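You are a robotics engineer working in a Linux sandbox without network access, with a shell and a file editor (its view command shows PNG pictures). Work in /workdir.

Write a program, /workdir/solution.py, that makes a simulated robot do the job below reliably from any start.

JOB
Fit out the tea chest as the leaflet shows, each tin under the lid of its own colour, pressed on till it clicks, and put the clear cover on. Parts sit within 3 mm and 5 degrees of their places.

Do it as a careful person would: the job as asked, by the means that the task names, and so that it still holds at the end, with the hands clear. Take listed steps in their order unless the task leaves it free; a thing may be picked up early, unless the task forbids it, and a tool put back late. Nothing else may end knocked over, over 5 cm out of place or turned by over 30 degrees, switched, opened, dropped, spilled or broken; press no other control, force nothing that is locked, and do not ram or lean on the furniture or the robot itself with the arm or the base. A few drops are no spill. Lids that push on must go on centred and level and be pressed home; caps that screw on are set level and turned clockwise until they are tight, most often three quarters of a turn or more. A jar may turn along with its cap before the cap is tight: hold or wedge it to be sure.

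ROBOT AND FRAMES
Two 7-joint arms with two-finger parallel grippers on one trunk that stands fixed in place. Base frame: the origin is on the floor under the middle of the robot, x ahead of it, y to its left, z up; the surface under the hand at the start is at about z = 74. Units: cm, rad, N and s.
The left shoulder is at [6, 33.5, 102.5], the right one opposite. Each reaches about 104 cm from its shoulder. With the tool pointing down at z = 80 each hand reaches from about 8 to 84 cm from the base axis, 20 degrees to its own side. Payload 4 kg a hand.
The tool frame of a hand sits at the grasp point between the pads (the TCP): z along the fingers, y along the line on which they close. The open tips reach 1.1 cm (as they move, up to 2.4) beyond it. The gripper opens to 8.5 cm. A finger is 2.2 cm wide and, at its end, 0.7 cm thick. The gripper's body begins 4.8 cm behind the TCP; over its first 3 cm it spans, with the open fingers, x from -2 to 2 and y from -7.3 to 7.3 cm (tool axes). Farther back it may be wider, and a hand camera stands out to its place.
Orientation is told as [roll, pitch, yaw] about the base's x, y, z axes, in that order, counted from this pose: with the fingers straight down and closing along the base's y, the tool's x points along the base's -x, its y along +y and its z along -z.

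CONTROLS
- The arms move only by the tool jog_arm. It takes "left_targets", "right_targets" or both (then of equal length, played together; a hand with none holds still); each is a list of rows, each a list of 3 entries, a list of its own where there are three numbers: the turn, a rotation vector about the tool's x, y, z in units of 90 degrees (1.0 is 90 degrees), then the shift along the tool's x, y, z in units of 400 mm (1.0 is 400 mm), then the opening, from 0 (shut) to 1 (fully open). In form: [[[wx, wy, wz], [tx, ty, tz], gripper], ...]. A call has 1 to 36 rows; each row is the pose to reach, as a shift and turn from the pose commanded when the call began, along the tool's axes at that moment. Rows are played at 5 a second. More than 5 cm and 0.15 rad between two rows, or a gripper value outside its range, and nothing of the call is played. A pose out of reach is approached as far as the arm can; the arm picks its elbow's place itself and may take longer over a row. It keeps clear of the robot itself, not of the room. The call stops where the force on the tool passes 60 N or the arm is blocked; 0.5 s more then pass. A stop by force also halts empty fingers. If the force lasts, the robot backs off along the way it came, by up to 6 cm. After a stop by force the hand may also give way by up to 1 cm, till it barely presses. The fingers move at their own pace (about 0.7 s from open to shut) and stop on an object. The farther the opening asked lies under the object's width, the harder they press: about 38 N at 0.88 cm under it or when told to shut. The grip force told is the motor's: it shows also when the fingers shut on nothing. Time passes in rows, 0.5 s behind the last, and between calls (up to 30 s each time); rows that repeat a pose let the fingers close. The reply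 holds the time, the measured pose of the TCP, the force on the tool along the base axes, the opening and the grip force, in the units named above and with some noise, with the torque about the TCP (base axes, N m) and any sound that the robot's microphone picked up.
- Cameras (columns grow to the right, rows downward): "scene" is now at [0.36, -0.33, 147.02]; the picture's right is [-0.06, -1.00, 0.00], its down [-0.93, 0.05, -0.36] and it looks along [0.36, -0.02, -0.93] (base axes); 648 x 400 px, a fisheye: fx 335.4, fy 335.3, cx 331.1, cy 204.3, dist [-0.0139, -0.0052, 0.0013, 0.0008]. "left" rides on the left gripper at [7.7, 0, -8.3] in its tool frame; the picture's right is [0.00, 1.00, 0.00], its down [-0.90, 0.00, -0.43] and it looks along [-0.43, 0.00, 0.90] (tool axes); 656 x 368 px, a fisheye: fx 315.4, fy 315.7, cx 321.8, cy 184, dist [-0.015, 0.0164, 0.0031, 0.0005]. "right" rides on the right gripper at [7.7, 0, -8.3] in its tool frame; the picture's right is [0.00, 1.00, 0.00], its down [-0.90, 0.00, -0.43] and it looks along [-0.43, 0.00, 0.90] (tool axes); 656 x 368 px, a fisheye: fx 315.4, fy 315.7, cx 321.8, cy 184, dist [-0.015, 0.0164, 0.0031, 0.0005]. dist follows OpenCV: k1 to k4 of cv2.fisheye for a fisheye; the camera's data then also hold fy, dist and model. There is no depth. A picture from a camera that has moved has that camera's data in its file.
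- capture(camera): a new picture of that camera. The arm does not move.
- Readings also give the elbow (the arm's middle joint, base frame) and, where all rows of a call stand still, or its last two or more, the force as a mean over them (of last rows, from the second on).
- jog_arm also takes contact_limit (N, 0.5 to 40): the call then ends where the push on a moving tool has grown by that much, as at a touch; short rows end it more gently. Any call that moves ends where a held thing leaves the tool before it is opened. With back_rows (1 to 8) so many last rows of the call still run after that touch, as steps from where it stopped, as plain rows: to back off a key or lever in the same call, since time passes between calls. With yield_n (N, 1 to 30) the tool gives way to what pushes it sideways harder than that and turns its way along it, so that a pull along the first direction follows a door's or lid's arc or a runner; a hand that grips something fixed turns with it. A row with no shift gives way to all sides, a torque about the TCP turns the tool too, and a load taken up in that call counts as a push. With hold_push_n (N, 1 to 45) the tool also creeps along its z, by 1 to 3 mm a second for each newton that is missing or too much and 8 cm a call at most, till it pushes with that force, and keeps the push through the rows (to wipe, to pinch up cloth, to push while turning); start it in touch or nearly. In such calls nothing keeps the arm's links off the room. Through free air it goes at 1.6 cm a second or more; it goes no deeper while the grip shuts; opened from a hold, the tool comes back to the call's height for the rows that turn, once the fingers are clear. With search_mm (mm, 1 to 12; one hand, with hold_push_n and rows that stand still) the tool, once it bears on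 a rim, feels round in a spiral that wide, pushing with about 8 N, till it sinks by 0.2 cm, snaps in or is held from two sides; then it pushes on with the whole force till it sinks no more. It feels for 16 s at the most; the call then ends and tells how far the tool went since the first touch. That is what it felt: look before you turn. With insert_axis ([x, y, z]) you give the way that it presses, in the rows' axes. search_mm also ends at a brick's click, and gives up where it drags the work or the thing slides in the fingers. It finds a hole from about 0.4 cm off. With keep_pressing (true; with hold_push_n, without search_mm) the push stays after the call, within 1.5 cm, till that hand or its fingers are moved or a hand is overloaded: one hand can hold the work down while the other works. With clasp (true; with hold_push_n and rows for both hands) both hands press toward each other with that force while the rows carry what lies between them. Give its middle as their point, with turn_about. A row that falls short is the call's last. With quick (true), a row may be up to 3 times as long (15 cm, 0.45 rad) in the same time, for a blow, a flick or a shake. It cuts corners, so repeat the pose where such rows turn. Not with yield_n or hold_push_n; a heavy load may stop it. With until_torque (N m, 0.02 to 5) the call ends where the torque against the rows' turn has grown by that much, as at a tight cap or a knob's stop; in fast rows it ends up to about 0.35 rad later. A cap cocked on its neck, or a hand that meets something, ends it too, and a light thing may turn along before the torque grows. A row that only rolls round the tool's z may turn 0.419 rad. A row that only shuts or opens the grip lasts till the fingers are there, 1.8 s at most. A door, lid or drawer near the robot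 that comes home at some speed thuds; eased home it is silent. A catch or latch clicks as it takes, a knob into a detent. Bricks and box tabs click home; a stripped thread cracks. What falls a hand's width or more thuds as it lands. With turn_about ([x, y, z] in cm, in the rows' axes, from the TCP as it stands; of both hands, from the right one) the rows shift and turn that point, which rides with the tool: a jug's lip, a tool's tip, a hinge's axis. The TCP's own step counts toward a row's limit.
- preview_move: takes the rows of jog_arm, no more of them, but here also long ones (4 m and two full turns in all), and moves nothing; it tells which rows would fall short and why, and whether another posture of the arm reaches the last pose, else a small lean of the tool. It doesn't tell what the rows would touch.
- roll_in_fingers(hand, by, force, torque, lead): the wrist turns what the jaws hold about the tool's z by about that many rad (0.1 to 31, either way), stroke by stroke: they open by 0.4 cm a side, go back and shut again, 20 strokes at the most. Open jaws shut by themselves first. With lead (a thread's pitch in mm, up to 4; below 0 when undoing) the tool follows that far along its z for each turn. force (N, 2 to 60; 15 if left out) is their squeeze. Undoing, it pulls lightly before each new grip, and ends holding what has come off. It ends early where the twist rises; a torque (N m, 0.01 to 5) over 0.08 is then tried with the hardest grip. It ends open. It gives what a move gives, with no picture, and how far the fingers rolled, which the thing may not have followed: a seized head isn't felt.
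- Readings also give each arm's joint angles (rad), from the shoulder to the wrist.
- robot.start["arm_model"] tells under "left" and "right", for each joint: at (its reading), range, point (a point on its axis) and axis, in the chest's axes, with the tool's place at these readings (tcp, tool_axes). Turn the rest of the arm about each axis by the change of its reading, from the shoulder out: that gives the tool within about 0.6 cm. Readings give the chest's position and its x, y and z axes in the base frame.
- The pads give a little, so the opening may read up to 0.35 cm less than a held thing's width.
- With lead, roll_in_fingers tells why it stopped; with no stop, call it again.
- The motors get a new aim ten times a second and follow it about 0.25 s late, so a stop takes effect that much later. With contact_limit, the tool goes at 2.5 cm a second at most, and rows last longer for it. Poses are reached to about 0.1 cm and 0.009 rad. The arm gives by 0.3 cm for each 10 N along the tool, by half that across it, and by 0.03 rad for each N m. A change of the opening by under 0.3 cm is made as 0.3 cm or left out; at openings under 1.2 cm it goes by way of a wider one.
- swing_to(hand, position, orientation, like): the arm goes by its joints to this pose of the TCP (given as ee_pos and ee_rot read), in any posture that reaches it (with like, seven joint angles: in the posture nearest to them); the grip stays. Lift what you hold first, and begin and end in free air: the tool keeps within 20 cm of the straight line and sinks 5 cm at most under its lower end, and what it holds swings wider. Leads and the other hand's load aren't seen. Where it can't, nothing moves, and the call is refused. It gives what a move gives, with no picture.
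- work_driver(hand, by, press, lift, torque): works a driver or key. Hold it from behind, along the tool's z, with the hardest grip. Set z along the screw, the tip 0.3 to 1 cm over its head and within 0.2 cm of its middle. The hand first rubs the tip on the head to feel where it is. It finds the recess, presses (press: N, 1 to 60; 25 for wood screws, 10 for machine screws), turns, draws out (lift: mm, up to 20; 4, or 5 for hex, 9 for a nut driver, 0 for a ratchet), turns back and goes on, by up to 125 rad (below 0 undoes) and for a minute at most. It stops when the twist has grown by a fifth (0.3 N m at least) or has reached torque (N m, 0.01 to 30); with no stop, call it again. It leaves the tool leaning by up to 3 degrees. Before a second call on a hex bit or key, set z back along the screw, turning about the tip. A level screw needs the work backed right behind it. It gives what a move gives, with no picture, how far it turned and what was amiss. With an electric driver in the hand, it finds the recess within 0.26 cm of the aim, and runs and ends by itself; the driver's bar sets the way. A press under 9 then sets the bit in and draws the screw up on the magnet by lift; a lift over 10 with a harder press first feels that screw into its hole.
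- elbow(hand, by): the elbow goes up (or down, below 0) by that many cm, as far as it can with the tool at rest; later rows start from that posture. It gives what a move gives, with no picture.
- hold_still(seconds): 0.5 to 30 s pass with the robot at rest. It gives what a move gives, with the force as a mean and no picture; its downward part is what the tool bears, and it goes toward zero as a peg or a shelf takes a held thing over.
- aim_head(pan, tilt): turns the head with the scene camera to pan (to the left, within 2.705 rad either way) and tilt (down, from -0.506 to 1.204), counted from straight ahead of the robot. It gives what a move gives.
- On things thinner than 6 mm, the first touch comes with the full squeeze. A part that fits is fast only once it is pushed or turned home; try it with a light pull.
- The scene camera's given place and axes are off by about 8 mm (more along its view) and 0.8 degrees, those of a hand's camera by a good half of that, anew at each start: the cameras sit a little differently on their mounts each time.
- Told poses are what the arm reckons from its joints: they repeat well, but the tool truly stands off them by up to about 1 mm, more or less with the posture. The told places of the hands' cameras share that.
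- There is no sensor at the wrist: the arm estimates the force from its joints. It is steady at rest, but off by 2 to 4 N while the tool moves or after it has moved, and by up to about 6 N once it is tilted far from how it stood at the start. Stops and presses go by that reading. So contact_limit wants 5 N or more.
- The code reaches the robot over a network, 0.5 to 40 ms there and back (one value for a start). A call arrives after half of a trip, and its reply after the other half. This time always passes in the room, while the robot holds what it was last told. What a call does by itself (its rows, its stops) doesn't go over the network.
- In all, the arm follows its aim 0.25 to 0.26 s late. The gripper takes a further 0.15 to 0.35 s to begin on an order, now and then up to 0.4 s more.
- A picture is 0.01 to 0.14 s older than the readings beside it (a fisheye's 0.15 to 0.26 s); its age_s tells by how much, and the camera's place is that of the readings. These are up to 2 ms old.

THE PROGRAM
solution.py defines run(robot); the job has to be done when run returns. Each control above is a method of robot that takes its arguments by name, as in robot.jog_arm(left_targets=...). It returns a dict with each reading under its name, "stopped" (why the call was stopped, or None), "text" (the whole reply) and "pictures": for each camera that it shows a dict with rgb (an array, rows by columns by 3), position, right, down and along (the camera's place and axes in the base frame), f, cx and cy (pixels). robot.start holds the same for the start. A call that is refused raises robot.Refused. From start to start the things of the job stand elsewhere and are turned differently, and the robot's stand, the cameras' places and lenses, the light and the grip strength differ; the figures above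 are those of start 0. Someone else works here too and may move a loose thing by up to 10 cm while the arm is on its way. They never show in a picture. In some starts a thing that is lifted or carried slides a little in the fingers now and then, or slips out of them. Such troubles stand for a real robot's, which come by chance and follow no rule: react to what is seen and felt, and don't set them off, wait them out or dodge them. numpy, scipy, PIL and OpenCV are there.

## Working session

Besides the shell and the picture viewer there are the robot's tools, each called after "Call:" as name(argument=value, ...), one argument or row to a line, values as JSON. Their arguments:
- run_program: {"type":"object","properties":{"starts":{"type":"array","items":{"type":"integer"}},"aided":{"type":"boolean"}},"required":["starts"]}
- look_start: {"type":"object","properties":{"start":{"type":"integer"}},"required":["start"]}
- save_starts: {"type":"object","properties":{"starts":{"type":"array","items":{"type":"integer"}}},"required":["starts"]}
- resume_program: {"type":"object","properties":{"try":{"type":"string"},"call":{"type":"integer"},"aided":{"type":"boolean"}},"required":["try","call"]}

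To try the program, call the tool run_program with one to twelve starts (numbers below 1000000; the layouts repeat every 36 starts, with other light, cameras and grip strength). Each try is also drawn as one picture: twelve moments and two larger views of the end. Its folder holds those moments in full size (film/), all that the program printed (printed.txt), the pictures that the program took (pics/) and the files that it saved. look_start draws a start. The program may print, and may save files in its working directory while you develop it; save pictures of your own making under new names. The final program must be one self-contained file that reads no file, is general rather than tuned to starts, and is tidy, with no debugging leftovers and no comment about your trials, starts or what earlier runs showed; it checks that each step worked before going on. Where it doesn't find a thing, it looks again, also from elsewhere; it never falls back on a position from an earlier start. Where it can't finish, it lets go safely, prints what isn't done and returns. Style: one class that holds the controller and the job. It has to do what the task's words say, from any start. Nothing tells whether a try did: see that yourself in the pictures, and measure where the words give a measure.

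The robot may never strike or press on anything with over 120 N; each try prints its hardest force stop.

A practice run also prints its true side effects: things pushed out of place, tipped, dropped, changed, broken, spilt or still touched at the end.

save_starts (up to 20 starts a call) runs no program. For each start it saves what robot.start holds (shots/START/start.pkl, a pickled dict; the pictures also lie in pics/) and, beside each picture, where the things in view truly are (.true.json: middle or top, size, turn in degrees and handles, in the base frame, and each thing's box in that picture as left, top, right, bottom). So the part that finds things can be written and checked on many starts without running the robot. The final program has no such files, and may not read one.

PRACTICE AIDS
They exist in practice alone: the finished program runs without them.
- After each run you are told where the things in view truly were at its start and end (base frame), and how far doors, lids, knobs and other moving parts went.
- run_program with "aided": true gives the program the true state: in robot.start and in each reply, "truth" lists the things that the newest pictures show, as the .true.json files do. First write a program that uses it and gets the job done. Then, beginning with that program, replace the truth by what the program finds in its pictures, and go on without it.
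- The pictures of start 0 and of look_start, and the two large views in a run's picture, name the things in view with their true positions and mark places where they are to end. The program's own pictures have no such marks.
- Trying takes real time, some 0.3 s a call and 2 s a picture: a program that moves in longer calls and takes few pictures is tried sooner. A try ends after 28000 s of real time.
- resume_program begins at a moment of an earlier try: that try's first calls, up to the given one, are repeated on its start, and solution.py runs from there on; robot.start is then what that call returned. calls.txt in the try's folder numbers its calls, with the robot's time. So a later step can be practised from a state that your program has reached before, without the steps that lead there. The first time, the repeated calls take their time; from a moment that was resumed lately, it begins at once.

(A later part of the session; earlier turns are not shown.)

```bash
cd /workdir && wc -l dev/*.py && sed -n 1,330p dev/job.py
```

```text
   87 dev/ba.py
   33 dev/base.py
   11 dev/grid.py
  116 dev/hook.py
  926 dev/job.py
   17 dev/mk.py
   26 dev/off.py
   10 dev/sheet.py
    8 dev/t1.py
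   34 dev/t2.py
    7 dev/t3.py
   37 dev/t4.py
   14 dev/t5.py
   11 dev/t6.py
   18 dev/t7.py
   47 dev/vis.py
   55 dev/x1.py
 1457 total
"""Fit out the tea chest as its leaflet shows: dividers, tins, lids, scoop, cover.

Lengths are in cm, angles in rad. A pose is a 4x4 matrix. A part's frame has its origin in the
middle of its underside, z up. The chest's x points to the scoop's bay and its y to the back row.
"""
from types import SimpleNamespace

import cv2
import numpy as np
from scipy.ndimage import gaussian_filter1d
from scipy.spatial.transform import Rotation

PI = np.pi
UP = np.array([0.0, 0.0, 1.0])
inv = np.linalg.inv
norm = np.linalg.norm

# The robot.
SIDE = {"left": 1, "right": -1}
TOOL_DOWN = np.diag([-1.0, 1.0, -1.0, 1.0])
WRIST_LENGTH = 30.95
REACH_MIN, REACH_MAX = 25.5, 72.3
CAMERA_PLACE, CAMERA_TILT = (7.7, 0.0, -8.25), 0.445
TABLE = 74.0
CLEAR = TABLE + 8.0

# The kit, as the leaflet shows it.
FLOOR, LEDGE, RIM = 0.75, 2.72, 4.2
BASE_HALF, LIP_HALF, INSIDE_HALF = (13.65, 8.05), (12.75, 7.13), (11.84, 6.24)
SLOTS = (-5.6, 0.9, 7.4)
LONG_PLACE, SCOOP_PLACE = -1.85, 10.15
CELLS = {"red": (-8.85, 3.25), "green": (-2.35, 3.25), "yellow": (4.15, 3.25),
         "blue": (-8.85, -3.25), "white": (-2.35, -3.25), "purple": (4.15, -3.25)}
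HALF_LENGTH = {"short": 6.55, "long": 10.3}
RACK_ROWS, RACK_FLOOR = (-4.5, -1.5, 1.5, 4.5), 1.8
LID_SEAT = 4.1
SCOOP_TILT = 0.29

# Solids of a thing: middle x, y, half length, half width, corner radius, bottom, top.
SOLIDS = {
    "short": [(0, 0, 6.55, 0.25, 0, 0, 3.4)],
    "long": [(0, 0, 10.3, 0.25, 0, 0, 3.4)],
    "tin": [(0, 0, 0, 0, 2.6, 0, 4.1), (0, 0, 0, 0, 2.45, 4.1, 5.2)],
    "lid": [(0, 0, 0, 0, 2.75, 0, 1.3)],
    "scoop": [(-1.4, 0, 3.6, 0.6, 0, 0, 1.6), (3.55, 0, 0, 0, 1.45, 0, 2.2)],
    "cover": [(0, 0, 3.0, 0.7, 0, 4.5, 6.0), (0, 0, 13.45, 7.85, 0, 0, 4.5)],
    "rack": [(0, 0, 5.8, 6.2, 0, 0, 1.8), (-4.9, 0, 0.8, 5.7, 0, 1.8, 2.8),
             (4.9, 0, 0.8, 5.7, 0, 1.8, 2.8)],
    "leaflet": [(0, 10 + d / 2, 16.7, 10 - d / 2, 0, 0, d + 1) for d in range(0, 20, 2)],
    "chest": [(0, 0, *BASE_HALF, 0, 0, FLOOR)] + [
        wall for (a, b), top in ((BASE_HALF, LEDGE), (LIP_HALF, RIM)) for s in (-1, 1) for wall in (
            (s * (a + INSIDE_HALF[0]) / 2, 0, (a - INSIDE_HALF[0]) / 2, b, 0, 0, top),
            (0, s * (b + INSIDE_HALF[1]) / 2, a, (b - INSIDE_HALF[1]) / 2, 0, 0, top))],
}
# Width between the pads when held, and the opening on the way in.
WIDTH = {"short": 0.5, "long": 0.5, "tin": 4.9, "lid": 5.5, "scoop": 1.2, "cover": 1.4}
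OPENING = {"short": 1.9, "long": 1.9, "tin": 6.9, "lid": 7.1, "scoop": 3.4, "cover": 3.8}

# Colours in log units from the table's: red less green, blue less green, darkest, brightest.
COLOURS = [
    ("table", 0, 0, -0.7, 0.3), ("table", 0.09, 0.05, -0.1, 0.3),
    ("red", 1.3, 0.05, -1.0, 0), ("green", -0.42, -0.42, -1.0, 0),
    ("yellow", 0.4, -1.05, -0.5, 0.45), ("blue", -0.35, 0.62, -0.9, 0),
    ("purple", 0.56, 0.75, -0.8, 0.1), ("white", 0.25, 0.06, 0, 0.9),
    ("wood", 0.62, -0.32, -1.2, 0.1), ("wood", 0.78, -0.6, -1.7, -0.6),
    ("pale", 0.4, -0.22, -0.15, 0.7), ("tea", 0.43, 0.01, -0.85, -0.5),
    ("tea", 0.13, -0.31, -0.55, -0.25), ("brass", 0.2, -0.75, -1.1, -0.5),
    ("brass", 0.7, -1.35, -1.4, -0.3), ("dark", 0.13, 0.09, -2.5, -0.9),
]
# Kinds of edge, told by what falls from its inner to its outer side.
REDNESS, BRIGHTNESS, DARKNESS, ANY = range(4)


class TeaChestJob:
    """Sees, plans and moves; holds all that is known of the things on the table."""

    def __init__(self, robot):
        self.robot = robot
        self.state = dict(robot.start)
        self.opening = {hand: 8.5 for hand in SIDE}
        self.held = {hand: None for hand in SIDE}
        mount = np.eye(4)
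        mount[:3, :3] = Rotation.from_euler("zy", [PI / 2, -CAMERA_TILT]).as_matrix()
        mount[:3, 3] = CAMERA_PLACE
        self.mount = {hand: mount for hand in SIDE}
        self.chest, self.rack, self.leaflet = (self.thing(k) for k in ("chest", "rack", "leaflet"))
        self.dividers = [self.thing("short", home=(x, 0, FLOOR, PI / 2)) for x in SLOTS]
        self.dividers.append(self.thing("long", home=(LONG_PLACE, 0, FLOOR)))
        self.tins = {c: self.thing("tin", c, (*at, FLOOR)) for c, at in CELLS.items()}
        self.lids = {c: self.thing("lid", c, (*at, FLOOR + LID_SEAT)) for c, at in CELLS.items()}
        self.scoop = self.thing("scoop", home=(SCOOP_PLACE, 0, FLOOR, PI / 2))
        self.cover = self.thing("cover", home=(0, 0, LEDGE))
        self.parts = [*self.dividers, *self.tins.values(), *self.lids.values(),
                      self.scoop, self.cover]

    def thing(self, kind, colour=None, home=()):
        name = {"short": "short divider", "long": "long divider"}.get(kind, kind)
        return SimpleNamespace(kind=kind, colour=colour, name=f"{colour} {name}" if colour else name,
                               home=self.frame(*home), pose=None, grip=None, done=False)

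    # ---------------------------------------------------------------- geometry

    @staticmethod
    def frame(x=0.0, y=0.0, z=0.0, yaw=0.0, pitch=0.0, roll=0.0):
        pose = np.eye(4)
        pose[:3, :3] = Rotation.from_euler("xyz", [roll, pitch, yaw]).as_matrix()
        pose[:3, 3] = x, y, z
        return pose

    @staticmethod
    def figures(pose):
        """The x, y, z, yaw, pitch and roll that frame() makes this pose of."""
        return np.r_[pose[:3, 3], Rotation.from_matrix(pose[:3, :3]).as_euler("xyz")[::-1]]

    @staticmethod
    def apply(pose, points):
        return np.asarray(points, float) @ pose[:3, :3].T + pose[:3, 3]

    def raised(self, pose, by):
        return self.frame(z=by) @ pose

    @staticmethod
    def tip(width):
        """How far the fingertips reach beyond the TCP at this opening."""
        return np.sqrt(5.71 ** 2 - (width / 2 - 0.55) ** 2) - 3.26

    def hand_solids(self, width):
        """The fingers and their links, in the tool's frame."""
        tip, half = self.tip(width), width / 2
        return [solid for s in (-1, 1) for solid in (
            (0, s * (half + 0.35), 1.25, 0.45, 0, tip - 4, tip + 0.1),
            (0, s * (half + 1.0), 0.9, 0.45, 0, tip - 4, tip - 0.9),
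            (0, s * (half + 2.2), 2.1, 2.3, 0, -8, tip - 3.3))]

    def hand_points(self, width):
        """Outer points of the hand and its camera, in the tool's frame."""
        tip, half = self.tip(width), width / 2
        rows = [(1.1, half, tip), (1.1, half + 0.7, tip), (0.8, half + 1.3, tip - 1.2),
                (1.5, half + 2.2, tip - 3), (2, half + 3.3, tip - 4.2), (2, 7.3, -4.8),
                (4.5, 4.5, -9), (4.5, 4.5, -20)]
        points = [(i * x, j * y, z) for x, y, z in rows for i in (-1, 0, 1) for j in (-1, 1)]
        points += [(x, y, z) for x in (6, 10.5) for y in (-5, 0, 5) for z in (-6, -12)]
        return np.array(points)

    def scenery(self, *without):
        """Pose and solids of all things whose place is known."""
        things = [self.chest, self.rack, self.leaflet, *self.parts]
        return [(t.pose, SOLIDS[t.kind]) for t in things
                if t.pose is not None and not any(t is w for w in without)]

    def clearance(self, points, scenery):
        """Each point's distance from the nearest solid."""
        least = np.full(points.shape[:-1], 99.0)
        for pose, solids in scenery:
            p = self.apply(inv(pose), points)
            for x, y, a, b, radius, low, high in solids:
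                d = np.abs(p[..., :2] - (x, y)) - (a, b)
                side = norm(np.maximum(d, 0), axis=-1) + np.minimum(d.max(-1), 0) - radius
                over = np.maximum(p[..., 2] - high, low - p[..., 2])
                outside = np.hypot(np.maximum(side, 0), np.maximum(over, 0))
                least = np.minimum(least, outside + np.minimum(np.maximum(side, over), 0))
        return least

    def hidden(self, eye, points, scenery):
        """Which points have a solid between them and the eye."""
        covered = np.zeros(len(points), bool)
        for pose, solids in scenery:
            back = inv(pose)
            origin = self.apply(back, eye)
            ray = self.apply(back, points) - origin
            ray[np.abs(ray) < 1e-9] = 1e-9
            for x, y, a, b, radius, low, high in solids:
                near = (np.array([x - a - radius, y - b - radius, low]) - origin) / ray
                far = (np.array([x + a + radius, y + b + radius, high]) - origin) / ray
                enter = np.maximum(np.minimum(near, far).max(1), 0)
                leave = np.minimum(np.maximum(near, far).min(1), 1)
                if radius:
                    offset, flat = origin[:2] - (x, y), (ray[:, :2] ** 2).sum(1)
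                    middle = -(ray[:, :2] @ offset) / flat
                    half = np.sqrt(np.maximum(middle ** 2 - (offset @ offset - radius ** 2) / flat, 0))
                    enter, leave = np.maximum(enter, middle - half), np.minimum(leave, middle + half)
                covered |= (leave - enter) * norm(ray, axis=1) > 0.03
        return covered

    # ---------------------------------------------------------------- pictures

    def look(self, camera):
        """A new picture with what is needed to measure in it."""
        return self.view_of(camera, self.robot.capture(camera=camera)["pictures"][camera])

    def view_of(self, camera, picture):
        view = SimpleNamespace(camera=camera, lens=picture, rgb=picture["rgb"].astype(np.float32),
                               shares=None, fingers=[])
        if camera == "scene":
            view.pose = np.eye(4)
            view.pose[:3] = np.column_stack([picture[k] for k in ("right", "down", "along", "position")])
        else:
            view.tool = self.tool(camera)
            view.pose = view.tool @ self.mount[camera]
            view.fingers = [(view.tool, self.hand_solids(self.state[camera + "_width"]))]
        return view

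    @staticmethod
    def project(view, points, pose=None):
        pose = view.pose if pose is None else pose
        q = (points - pose[:3, 3]) @ pose[:3, :3]
        radius = np.hypot(q[..., 0], q[..., 1]) + 1e-9
        angle = np.arctan2(radius, q[..., 2])
        lens = view.lens
        scale = angle * np.polyval([*lens["dist"][::-1], 1], angle ** 2) / radius
        return np.stack([lens["cx"] + lens["f"] * scale * q[..., 0],
                         lens["cy"] + lens["fy"] * scale * q[..., 1]], -1)

    @staticmethod
    def inside(view, pixels, margin):
        height, width = view.rgb.shape[:2]
        offset = np.abs(pixels - (width / 2, height / 2))
        return ((offset < (width / 2 - margin, height / 2 - margin)).all(-1)
                & (norm(offset, axis=-1) < 0.5 * width))

    @staticmethod
    def sample(image, pixels):
        flat = pixels.reshape(len(pixels), -1, 2).astype(np.float32)
        values = cv2.remap(image, flat[..., 0], flat[..., 1], cv2.INTER_CUBIC,
                           borderMode=cv2.BORDER_REPLICATE)
        return values.reshape(pixels.shape[:-1] + image.shape[2:])

    def colour_shares(self, view):
        """For each colour a picture of how well the pixels match it, balanced on the table."""
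        if view.shares is None:
            log = np.log(cv2.GaussianBlur(view.rgb, (0, 0), 0.7) + 6)
            red, blue, light = log[..., 0] - log[..., 1], log[..., 2] - log[..., 1], log.mean(2)
            table = (-0.31, -0.04, np.log(95))
            for radius in (0.16, 0.1, 0.07):
                on = (np.hypot(red - table[0], 1.3 * (blue - table[1])) < radius) & (light > 3.8)
                if on.sum() > 1000:
                    table = [np.median(channel[on]) for channel in (red, blue, light)]
            red, blue, light = red - table[0], blue - table[1], light - table[2]
            likeness = {}
            for name, r, b, darkest, brightest in COLOURS:
                spread = 0.06 + 0.15 * np.hypot(r, b)
                miss = ((red - r) ** 2 + (blue - b) ** 2) / spread ** 2
                miss += ((light - np.clip(light, darkest, brightest)) / 0.15) ** 2
                likeness[name] = np.maximum(likeness.get(name, 0), np.exp(-miss / 2))
            total = sum(likeness.values()) + 1e-3
            view.shares = {name: (v / total).astype(np.float32) for name, v in likeness.items()}
        return view.shares

    # ---------------------------------------------------------------- finding things by colour

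    def marks(self, thing):
        """Groups of points on and round a thing, each with the colours to be seen there.

        The x axis of a round thing is taken to point at the camera.
        """
        def grid(xs, ys, zs):
            return np.array([(x, y, z) for x in xs for y in ys for z in zs], float)

        def ring(radius, z, span=PI, x=0.0, n=12):
            a = (np.arange(n) + 0.5) / n * 2 * span - span
            return np.column_stack([x + radius * np.cos(a), radius * np.sin(a), np.full(n, z)])

        def border(a, b, z, n=5):
            steps = np.linspace(-0.85, 0.85, n)
            return np.r_[grid(a * steps, (-b, b), [z]), grid((-a, a), b * steps, [z])]

        if thing.kind == "tin":
            return [(np.r_[ring(1.9, 5.1), ring(0.8, 5.1, n=3)], ["tea"]),
                    (np.vstack([ring(2.6, z, 1.0, n=5) for z in (0.6, 2.0, 3.4)]), [thing.colour]),
                    (ring(3.5, 0, 1.6, n=8), ["table", "wood", "pale"])]
        if thing.kind == "lid":
            return [(np.r_[ring(2.3, 1.3), ring(1.0, 1.3, n=4)], [thing.colour]),
                    (ring(3.8, 0.6), ["table", "wood", "pale", "tea"])]
        if thing.kind == "scoop":
            return [(grid(np.linspace(-4.4, 1.2, 6), (-0.25, 0.25), [1.1]), ["wood"]),
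                    (ring(0.8, 1.6, x=3.55, n=8), ["brass", "yellow"]),
                    (np.r_[grid((-4, -2, 0), (-1.9, 1.9), [0.8]), grid((-6.2, 6.4), [0], [0.9])],
                     ["table"])]
        if thing.kind == "cover":
            return [(grid(np.linspace(-2.5, 2.5, 6), (-0.3, 0.3), [5.4]), ["wood"]),
                    (border(4.3, 2.0, 5.2, 3), ["table", "white"]),
                    (grid((-4.3, 4.3), (-0.4, 0.4), [5.2]), ["table", "white"])]
        if thing.kind == "chest":
            return [(np.r_[border(12.3, 6.7, RIM, 7), border(13.0, 7.4, 1.0, 7)], ["wood"]),
                    (np.r_[border(15.2, 9.6, 0), border(14.4, 8.8, RIM)], ["table"])]
        if thing.kind == "leaflet":
            across = np.linspace(-15.8, 15.8, 9)
            return [(np.r_[grid(across, [0.6], [0.6]), grid((-15.8, 15.8), [3], [3])], ["white"]),
                    (grid(np.linspace(-15, 15, 7), [9], [9]), ["white"]),
                    (np.r_[grid(across, [-0.8], [0]), grid((-17.6, 17.6), (0, 1.5), [0])], ["table"])]
        racked = [(HALF_LENGTH[d.kind], y) for d, y in zip(self.dividers, RACK_ROWS) if not d.done]
        return [(np.vstack([grid(np.array([-0.93, -0.6, -0.25, 0.25, 0.6, 0.93]) * half, [y], [5.1])
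                            for half, y in racked]), ["pale"]),
                (grid((-9.5, -8, 8, 9.5), [RACK_ROWS[-1]], (3.9, 4.9)), ["pale"]),
                (border(5.0, 5.4, 1.2, 3), ["wood", "pale"]),
                (np.r_[grid((-8.2, 8.2), RACK_ROWS[:2], [3.5]), grid((-4, 0, 4), [-8.3], [1.5]),
                       grid((-11.6, 11.6), [RACK_ROWS[-1]], [4.2])], ["table"])]

    def match(self, view, marks, places, height):
        """How well the colours fit with the thing at each of these x, y and yaw: 0 to 1."""
        shares = self.colour_shares(view)
        turn = np.exp(1j * places[:, 2:])
        score = np.ones(len(places))
        for points, names in marks:
            flat = places[:, :1] + 1j * places[:, 1:2] + turn * (points[:, 0] + 1j * points[:, 1])
            world = np.stack([flat.real, flat.imag, np.broadcast_to(points[:, 2] + height, flat.shape)], -1)
            pixels = self.project(view, world)
            seen = self.inside(view, pixels, 2)
            seen &= ~self.hidden(view.pose[:3, 3], world.reshape(-1, 3), view.fingers).reshape(seen.shape)
            values = np.clip(self.sample(sum(shares[n] for n in names), pixels), 0, 1)
            score *= (values * seen).sum(1) / np.maximum(seen.sum(1), 0.6 * len(points))
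        return score ** (1 / len(marks))

    def search(self, view, thing, near=None, within=13.0, height=TABLE):
        """The pose at which the thing's colours fit the picture best, and how well."""
        marks, eye = self.marks(thing), view.pose[:3, 3]
        is_round = thing.kind in ("tin", "lid")
        step = 1.5 if thing.kind in ("chest", "leaflet") else 0.8
        (x0, x1), (y0, y1) = (15, 100), (-65, 65)
        if near is not None:
            (x0, x1), (y0, y1) = near[:2, None] + [-within, within]
        spots = np.stack(np.meshgrid(np.arange(x0, x1, step), np.arange(y0, y1, step)), -1).reshape(-1, 2)
        yaws = np.arange(1 if is_round else 36) * PI / 18
        if thing.kind == "leaflet":
            yaws = np.linspace(-0.3, 0.3, 7) - PI / 2

        def rate(places, groups):
            if is_round:
                places[:, 2] = np.arctan2(eye[1] - places[:, 1], eye[0] - places[:, 0])
            return np.concatenate([self.match(view, groups, places[i:i + 20000], height)
```

```bash
cd /workdir && sed -n 330,660p dev/job.py
```

```text
            return np.concatenate([self.match(view, groups, places[i:i + 20000], height)
                                   for i in range(0, len(places), 20000)])

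        if thing.kind in ("rack", "scoop", "cover"):
            wooden = [(t.pose, SOLIDS[t.kind]) for t in (self.chest, self.rack, self.scoop)
                      if t.pose is not None and t is not thing]
            room = self.clearance(np.insert(spots, 2, height + 0.3, axis=1), wooden)
            spots = spots[room > {"scoop": 0, "rack": 3, "cover": 5.5}[thing.kind]]
        points, names = marks[0]
        seeds = np.column_stack([spots, np.zeros(len(spots))])
        if thing.kind not in ("chest", "leaflet"):
            middle = np.array([(x, y, points[0, 2]) for x in (-1, 0, 1) for y in (-1, 0, 1)])
            spots = spots[np.argsort(-rate(seeds, [(middle, names)]))[:2500]]
        places = np.array([(*spot, yaw) for spot in spots for yaw in yaws])
        places = places[np.argsort(-rate(places, [(points[::3], names)]))[:6000]]
        best = places[np.argsort(-rate(places, marks))[:6]]
        steps = np.array([(x, y, t) for x in (-1, 0, 1) for y in (-1, 0, 1) for t in (-1, 0, 1)])
        for size in (0.6, 0.4, 0.3, 0.15):
            places = (best[:, None] + steps * size * (step, step, 0.15)).reshape(-1, 3)
            scores = rate(places, marks).reshape(len(best), -1)
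            best = places.reshape(len(best), -1, 3)[np.arange(len(best)), scores.argmax(1)]
        x, y, yaw = best[scores.max(1).argmax()]
        return self.frame(x, y, height, yaw), scores.max()

    # ---------------------------------------------------------------- measuring things by edges

    @staticmethod
    def box_edges(eye, x, a, b, z, back, front, inward=False):
        """Points on the four level edges of a box at height z: place, tangent, outward, kind.

        An edge is of the kind `front` where the face under it shows, and else of the kind `back`.
        """
        rows = []
        for out, along, reach, half in (((1, 0, 0), (0, 1, 0), a, b), ((-1, 0, 0), (0, 1, 0), a, b),
                                        ((0, 1, 0), (1, 0, 0), b, a), ((0, -1, 0), (1, 0, 0), b, a)):
            out, along = np.array(out, float), np.array(along, float)
            end = max(half - 0.35, 0.3 * half)
            for s in np.linspace(-end, end, max(4, int(half * 4))):
                point = np.array([x, 0, z]) + out * reach + along * s
                normal = -out if inward else out
                facing = (eye - point) @ normal / norm(eye - point)
                kind = front if facing > 0.12 else back if facing < 0.02 else None
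                if kind is not None:
                    rows.append([*point, *along, *normal, kind])
        return rows

    @staticmethod
    def round_edges(eye, x, radius, z, back, front):
        """The same for a circle."""
        rows = []
        for angle in np.arange(48) * PI / 24:
            out = np.array([np.cos(angle), np.sin(angle), 0])
            point = np.array([x, 0, z]) + out * radius
            facing = (eye - point) @ out / norm(eye - point)
            kind = back if back == front or facing < 0.02 else front if facing > 0.12 else None
            if kind is not None:
                rows.append([*point, -out[1], out[0], 0, *out, kind])
        return rows

    def outline(self, kind, eye):
        """The edges of a thing that can be measured from this eye, in the thing's frame."""
        box, circle = self.box_edges, self.round_edges
        if kind == "chest":
            rows = (box(eye, 0, *BASE_HALF, 0, None, REDNESS)
                    + box(eye, 0, *BASE_HALF, LEDGE, REDNESS, BRIGHTNESS)
                    + box(eye, 0, *LIP_HALF, RIM, REDNESS, BRIGHTNESS)
                    + box(eye, 0, *INSIDE_HALF, RIM, None, BRIGHTNESS, True))
            rows = [r for r in rows if r[9] != REDNESS or r[2] == 0 or not self.hidden(
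                np.array(r[:3]) + 0.08 * np.array(r[6:9]), [2 * np.array(r[:3]) - eye],
                [(np.eye(4), [(0, 0, *BASE_HALF, 0, 0, LEDGE)])])[0]]
        elif kind in HALF_LENGTH:
            rows = box(eye, 0, HALF_LENGTH[kind], 0.25, 3.4, BRIGHTNESS, BRIGHTNESS)
            rows = [r for r in rows if kind == "long" or abs(r[0]) > 0.7]
        elif kind == "tin":
            rows = circle(eye, 0, 2.29, 5.17, DARKNESS, DARKNESS)
        elif kind == "lid":
            rows = circle(eye, 0, 2.75, 1.3, ANY, BRIGHTNESS) + circle(eye, 0, 2.75, 0, None, ANY)
        elif kind == "scoop":
            rows = box(eye, -1.4, 3.6, 0.58, 1.55, ANY, None) + box(eye, -1.4, 3.6, 0.58, 0.05, None, ANY)
            rows = [r for r in rows if r[0] < 1.8] + circle(eye, 3.55, 1.26, 2.2, DARKNESS, DARKNESS)
        else:
            rows = box(eye, 0, 2.97, 0.67, 5.95, REDNESS, None) + box(eye, 0, 2.97, 0.67, 4.55, None, REDNESS)
        return np.array(rows, float).reshape(-1, 10)

    def trace(self, view, edges, pose, camera, reach):
        """Where the picture shows each edge, up to `reach` pixels to the side of its model."""
        at = self.project(view, self.apply(pose, edges[:, :3]), camera)
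        along = self.project(view, self.apply(pose, edges[:, :3] + 0.1 * edges[:, 3:6]), camera) - at
        outward = self.project(view, self.apply(pose, edges[:, :3] + 0.1 * edges[:, 6:9]), camera) - at
        along /= norm(along, axis=1, keepdims=True)
        across = along[:, ::-1] * (-1, 1)
        across *= np.sign((across * outward).sum(1, keepdims=True))
        steps = np.arange(-reach - 2, reach + 2.1, 0.5)
        strip = (at[:, None, None] + steps[:, None, None] * across[:, None, None]
                 + np.arange(-1.5, 2)[:, None] * along[:, None, None])
        profile = self.sample(view.rgb, strip).mean(2)
        profile /= profile.mean((1, 2), keepdims=True) + 10
        slope = gaussian_filter1d(profile, 1.4, axis=1, order=1)
        signals = np.array([slope[..., 1] - slope[..., 0], -slope.mean(2), slope.mean(2),
                            norm(slope, axis=2) / 1.5])
        rows = np.arange(len(edges))
        signal = signals[edges[:, 9].astype(int), rows]
        peak = (signal * (1 - 0.4 * (steps / reach) ** 2))[:, 4:-4].argmax(1) + 4
        around = peak[:, None] + (-1, 0, 1)
        peak = np.take_along_axis(around, np.take_along_axis(signal, around, 1).argmax(1)[:, None], 1)[:, 0]
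        before, top, after = (signal[rows, peak + k] for k in (-1, 0, 1))
        offset = steps[peak] + 0.25 * (before - after) / np.minimum(before - 2 * top + after, -1e-9)
        found = (top > 0.01) & (top >= before) & (top >= after)
        return at + across * np.where(found, offset, 0)[:, None], across, found

    def fit(self, views, thing, pose, slack, reaches, pivot=None, mount_slack=0.0):
        """Move the thing's model onto its edges in the views.

        `slack` is how far the pose may be off along and about the x, y, z of `pivot`, a frame on
        the thing (shifts, then yaw, pitch, roll). With `mount_slack` the camera's seat is fitted too.
        Gives the pose, the least share of the edges that a view confirms, and the camera's shift.
        """
        pivot = np.eye(4) if pivot is None else pivot
        slack = np.r_[slack, mount_slack * np.array([1, 1, 1, 0.02, 0.02, 0.02])]
        free = np.flatnonzero(slack)
        x = np.zeros(len(free))
        others = [s for s in self.scenery(thing) if s[1] is not SOLIDS["cover"]]
        own = SOLIDS[thing.kind][:1] if thing.kind == "cover" else SOLIDS[thing.kind]

        def unpack(values):
            change = np.zeros(12)
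            change[free] = values * slack[free]
            return pose @ pivot @ self.frame(*change[:6]) @ inv(pivot), self.frame(*change[6:])

        def misses(values):
            moved, shift = unpack(values)
            return [((self.project(view, self.apply(moved, points), view.pose @ shift) - at) * across).sum(1)
                    for view, points, at, across, _ in traces]

        sights = []
        for view in views:
            eye = view.pose[:3, 3]
            edges = self.outline(thing.kind, self.apply(inv(pose), eye))
            points = self.apply(pose, edges[:, :3] + 0.05 * edges[:, 6:9] + 0.04 * UP)
            beside = self.apply(pose, edges[:, :3] + 0.25 * edges[:, 6:9] + 0.04 * UP)
            seen = self.inside(view, self.project(view, points), 6)
            seen &= ~self.hidden(eye, points, others + view.fingers + [(pose, own)])
            seen &= ~self.hidden(eye, beside, others + view.fingers)
            if seen.sum() < 8:
                return pose, 0.0, np.eye(4)
            sights.append((view, edges[seen]))
        for reach in reaches:
            moved, shift = unpack(x)
            traces = []
            for view, edges in sights:
                at, across, found = self.trace(view, edges, moved, view.pose @ shift, reach)
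                traces.append((view, edges[found, :3], at[found], across[found], len(edges)))
            for _ in range(4):
                miss = np.concatenate(misses(x))
                slopes = np.column_stack([(np.concatenate(misses(x + 1e-3 * e)) - miss) / 1e-3
                                          for e in np.eye(len(x))])
                weight = 1 / (1 + (4 * miss / reach) ** 2)
                x -= np.linalg.solve(slopes.T @ (slopes * weight[:, None]) + np.eye(len(x)),
                                     slopes.T @ (weight * miss) + x)
        share = min((np.abs(miss) < 1.2).sum() / t[4] for miss, t in zip(misses(x), traces))
        moved, shift = unpack(x)
        return moved, share, shift

    def fit_flat(self, view, thing, pose, reaches=(9, 6, 4, 2.5, 2)):
        """Fit a thing that stands level at a known height."""
        slack = (1, 1, 0, 0 if thing.kind in ("tin", "lid") else 0.1, 0, 0)
        pose = self.fit([view], thing, pose, slack, reaches[:-2])[0]
        return self.fit([view], thing, pose, slack, reaches[-2:])[:2]

    # ---------------------------------------------------------------- moving

    def tool(self, hand):
        roll, pitch, yaw = self.state[hand + "_ee_rot"]
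        return self.frame(*self.state[hand + "_ee_pos"], yaw, pitch, roll) @ TOOL_DOWN

    @staticmethod
    def to_wrist(hand, pose):
        """From the shoulder to the wrist, with the tool at this pose."""
        return pose[:3, 3] - WRIST_LENGTH * pose[:3, 2] - (6.0, 33.3 * SIDE[hand], 102.5)

    def twist(self, hand, pose):
        """The tool's yaw from the arm's plane; the last joint ends near 0 and near a full turn."""
        arm = self.to_wrist(hand, pose)
        return (self.figures(pose @ TOOL_DOWN)[3] - np.arctan2(arm[1], arm[0])) % (2 * PI)

    def strain(self, hand, pose):
        """0 for a pose that is easy to reach, and about 1 for each cm that it is out of reach."""
        arm = self.to_wrist(hand, pose)
        length = norm(arm)
        fold = np.arccos(np.clip((length ** 2 + 31.4 ** 2 - 42.1 ** 2) / (2 * length * 31.4), -1, 1))
        rise = np.arcsin(arm[2] / length) - fold
        forearm = np.r_[np.cos(rise) * arm[:2] / norm(arm[:2]), np.sin(rise)]
        bend = np.arccos(forearm @ pose[:3, 2])
        return (max(0, length - REACH_MAX) + max(0, REACH_MIN - length)
                + 10 * (max(0, bend - 1.95) + max(0, 0.25 - bend))
                + 10 * max(0, abs(self.twist(hand, pose) - PI) - (PI - 0.4)))

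    def jog(self, hand, poses, **options):
        """Play these poses; gives whether the hand got to the last one unhindered."""
        poses = list(poses)
        while poses:
            back, rows = inv(self.tool(hand)), []
            while poses and len(rows) < 36:
                step = back @ poses[0]
                turn = Rotation.from_matrix(step[:3, :3]).as_rotvec()
                if rows and norm(turn) > 2.9:
                    break
                rows.append([(turn / (PI / 2)).tolist(), (step[:3, 3] / 40).tolist(),
                             float(np.clip(self.opening[hand] / 8.5, 0, 1))])
                aim = poses.pop(0)
            self.state = self.robot.jog_arm(**{hand + "_targets": rows}, **options)
            miss = inv(aim) @ self.tool(hand)
            if self.state["stopped"] or norm(miss[:3, 3]) > 1.0 or np.trace(miss[:3, :3]) < 2.997:
                return False
        return True

    def line(self, start, end, step, turn=0.0):
        """Poses at most `step` apart on the straight way between two, with a yaw of about `turn`."""
        a, b = self.figures(start @ TOOL_DOWN), self.figures(end @ TOOL_DOWN)
        b[3] += 2 * PI * np.round((a[3] + turn - b[3]) / (2 * PI))
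        count = int(np.ceil(max(norm(b[:3] - a[:3]) / step, np.abs(b[3:] - a[3:]).sum() / 0.14, 1)))
        return [self.frame(*(a + (b - a) * k / count)) @ TOOL_DOWN for k in range(1, count + 1)]

    def move(self, hand, pose, step=2.0, rest=0, **options):
        return self.jog(hand, self.line(self.tool(hand), pose, step) + [pose] * rest, **options)

    def settle(self, hand, pose, **options):
        """Make up for what the arm has fallen short of this pose."""
        for _ in range(3):
            miss = inv(pose) @ self.tool(hand)
            if norm(miss[:2, 3]) < 0.04 and abs(miss[2, 3]) < 0.08 and np.trace(miss[:3, :3]) > 3 - 0.005 ** 2:
                break
            if not self.move(hand, pose, **options):
                break

    def lowest(self, hand, pose):
        """Height of the lowest point of the hand or of what it holds, at this pose."""
        points = self.apply(pose, self.hand_points(0))
        part = self.held[hand]
        if part:
            corners = [(x + i * (a + r), y + j * (b + r), z) for x, y, a, b, r, *ends in SOLIDS[part.kind]
                       for i in (-1, 1) for j in (-1, 1) for z in ends]
            points = np.r_[points, self.apply(pose @ part.grip, corners)]
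        return points[:, 2].min()

    def within_reach(self, hand, pose):
        """The pose, shifted level to or from the shoulder as far as the arm's reach asks."""
        arm = self.to_wrist(hand, pose)
        flat = norm(arm[:2])
        least, most = (np.sqrt(max(r ** 2 - arm[2] ** 2, 1)) for r in (REACH_MIN, REACH_MAX + 0.8))
        return self.frame(*(arm[:2] / flat * (np.clip(flat, least, most) - flat))) @ pose

    def travel(self, hand, goal, rest=3):
        """Go to a pose over the top of all things, turning the way that the wrist allows."""
        start = self.tool(hand)
        up, over = (self.within_reach(hand, self.raised(p, max(0, CLEAR - self.lowest(hand, p))))
                    for p in (start, goal))
        arms = [self.to_wrist(hand, p) for p in (up, over)]
        wanted = (self.twist(hand, over) - PI + SIDE[hand] * self.state[hand + "_joint angles"][6]
                  + np.arctan2(arms[1][1], arms[1][0]) - np.arctan2(arms[0][1], arms[0][0]))
        across = self.line(up, over, 3.5, wanted)
        across = [self.within_reach(hand, self.raised(p, max(0, CLEAR - self.lowest(hand, p)))) for p in across]
        poses = []
        for pose in [up, *across, goal]:
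            last = poses[-1] if poses else start
            if np.abs(pose - last).max() > 1e-3:
                poses += self.line(last, pose, 2.0 if pose is up or pose is goal else 4.5)
        return self.jog(hand, poses + [goal] * rest)

    def set_opening(self, hand, width):
        self.opening[hand] = width
        self.jog(hand, [self.tool(hand)] * 2)

    def park(self, hand):
        """Take a hand to its own side, out of the other's way and the head's view."""
        goal = self.frame(32, 47 * SIDE[hand], 98, PI) @ TOOL_DOWN
        if norm(self.tool(hand)[:3, 3] - goal[:3, 3]) > 1:
            self.travel(hand, goal)

    def take_over(self, hand):
        self.park("left" if hand == "right" else "right")

    def viewpoint(self, hand, target, yaw, distance):
        """A pose in reach from which the hand's camera looks at the target."""
        mount = self.mount[hand]
        poses = []
        for pitch in (0, 0.2, -0.2, 0.4):
            for roll in (0, 0.15, -0.15, 0.3, -0.3):
                pose = self.frame(yaw=yaw, pitch=pitch, roll=roll) @ TOOL_DOWN
                pose[:3, 3] = target - pose[:3, :3] @ (mount[:3, 3] + distance * mount[:3, 2])
                poses.append((self.strain(hand, pose) + abs(pitch) + 1.5 * abs(roll), pose))
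        return self.within_reach(hand, min(poses, key=lambda p: p[0])[1])

    # ---------------------------------------------------------------- taking stock

    def overview(self, things):
        """Find things with the head's camera, looking again in other ways for those it misses."""
        for hand in SIDE:
            self.park(hand)
        for pan, tilt in ((0, 1.0), (0.3, 0.9), (-0.3, 0.9), (0, 1.2)):
            self.robot.aim_head(pan=pan, tilt=tilt)
            self.state = self.robot.hold_still(seconds=0.5)
            view = self.look("scene")
            missing = []
            for thing in things:
                pose, score = self.search(view, thing)
                if score > 0.55:
                    self.note(thing, pose)
                else:
                    missing.append(thing)
            things = missing
            if not things:
                break
        return things

    def note(self, thing, pose):
        """Record a thing's pose, with those of the parts that it carries."""
        if thing is self.chest and thing.pose is not None:
            if pose[:3, 0] @ thing.pose[:3, 0] < 0:
                pose = pose @ self.frame(yaw=PI)
            for part in self.parts:
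                if part.done:
                    part.pose = pose @ inv(thing.pose) @ part.pose
        if thing is self.rack:
            for divider, y in zip(self.dividers, RACK_ROWS):
                if not divider.done:
                    divider.pose = pose @ self.frame(0, y, RACK_FLOOR)
        thing.pose = pose

    def calibrate(self, hand):
        """Measure the chest, and how the camera sits on the hand, from four sides."""
```

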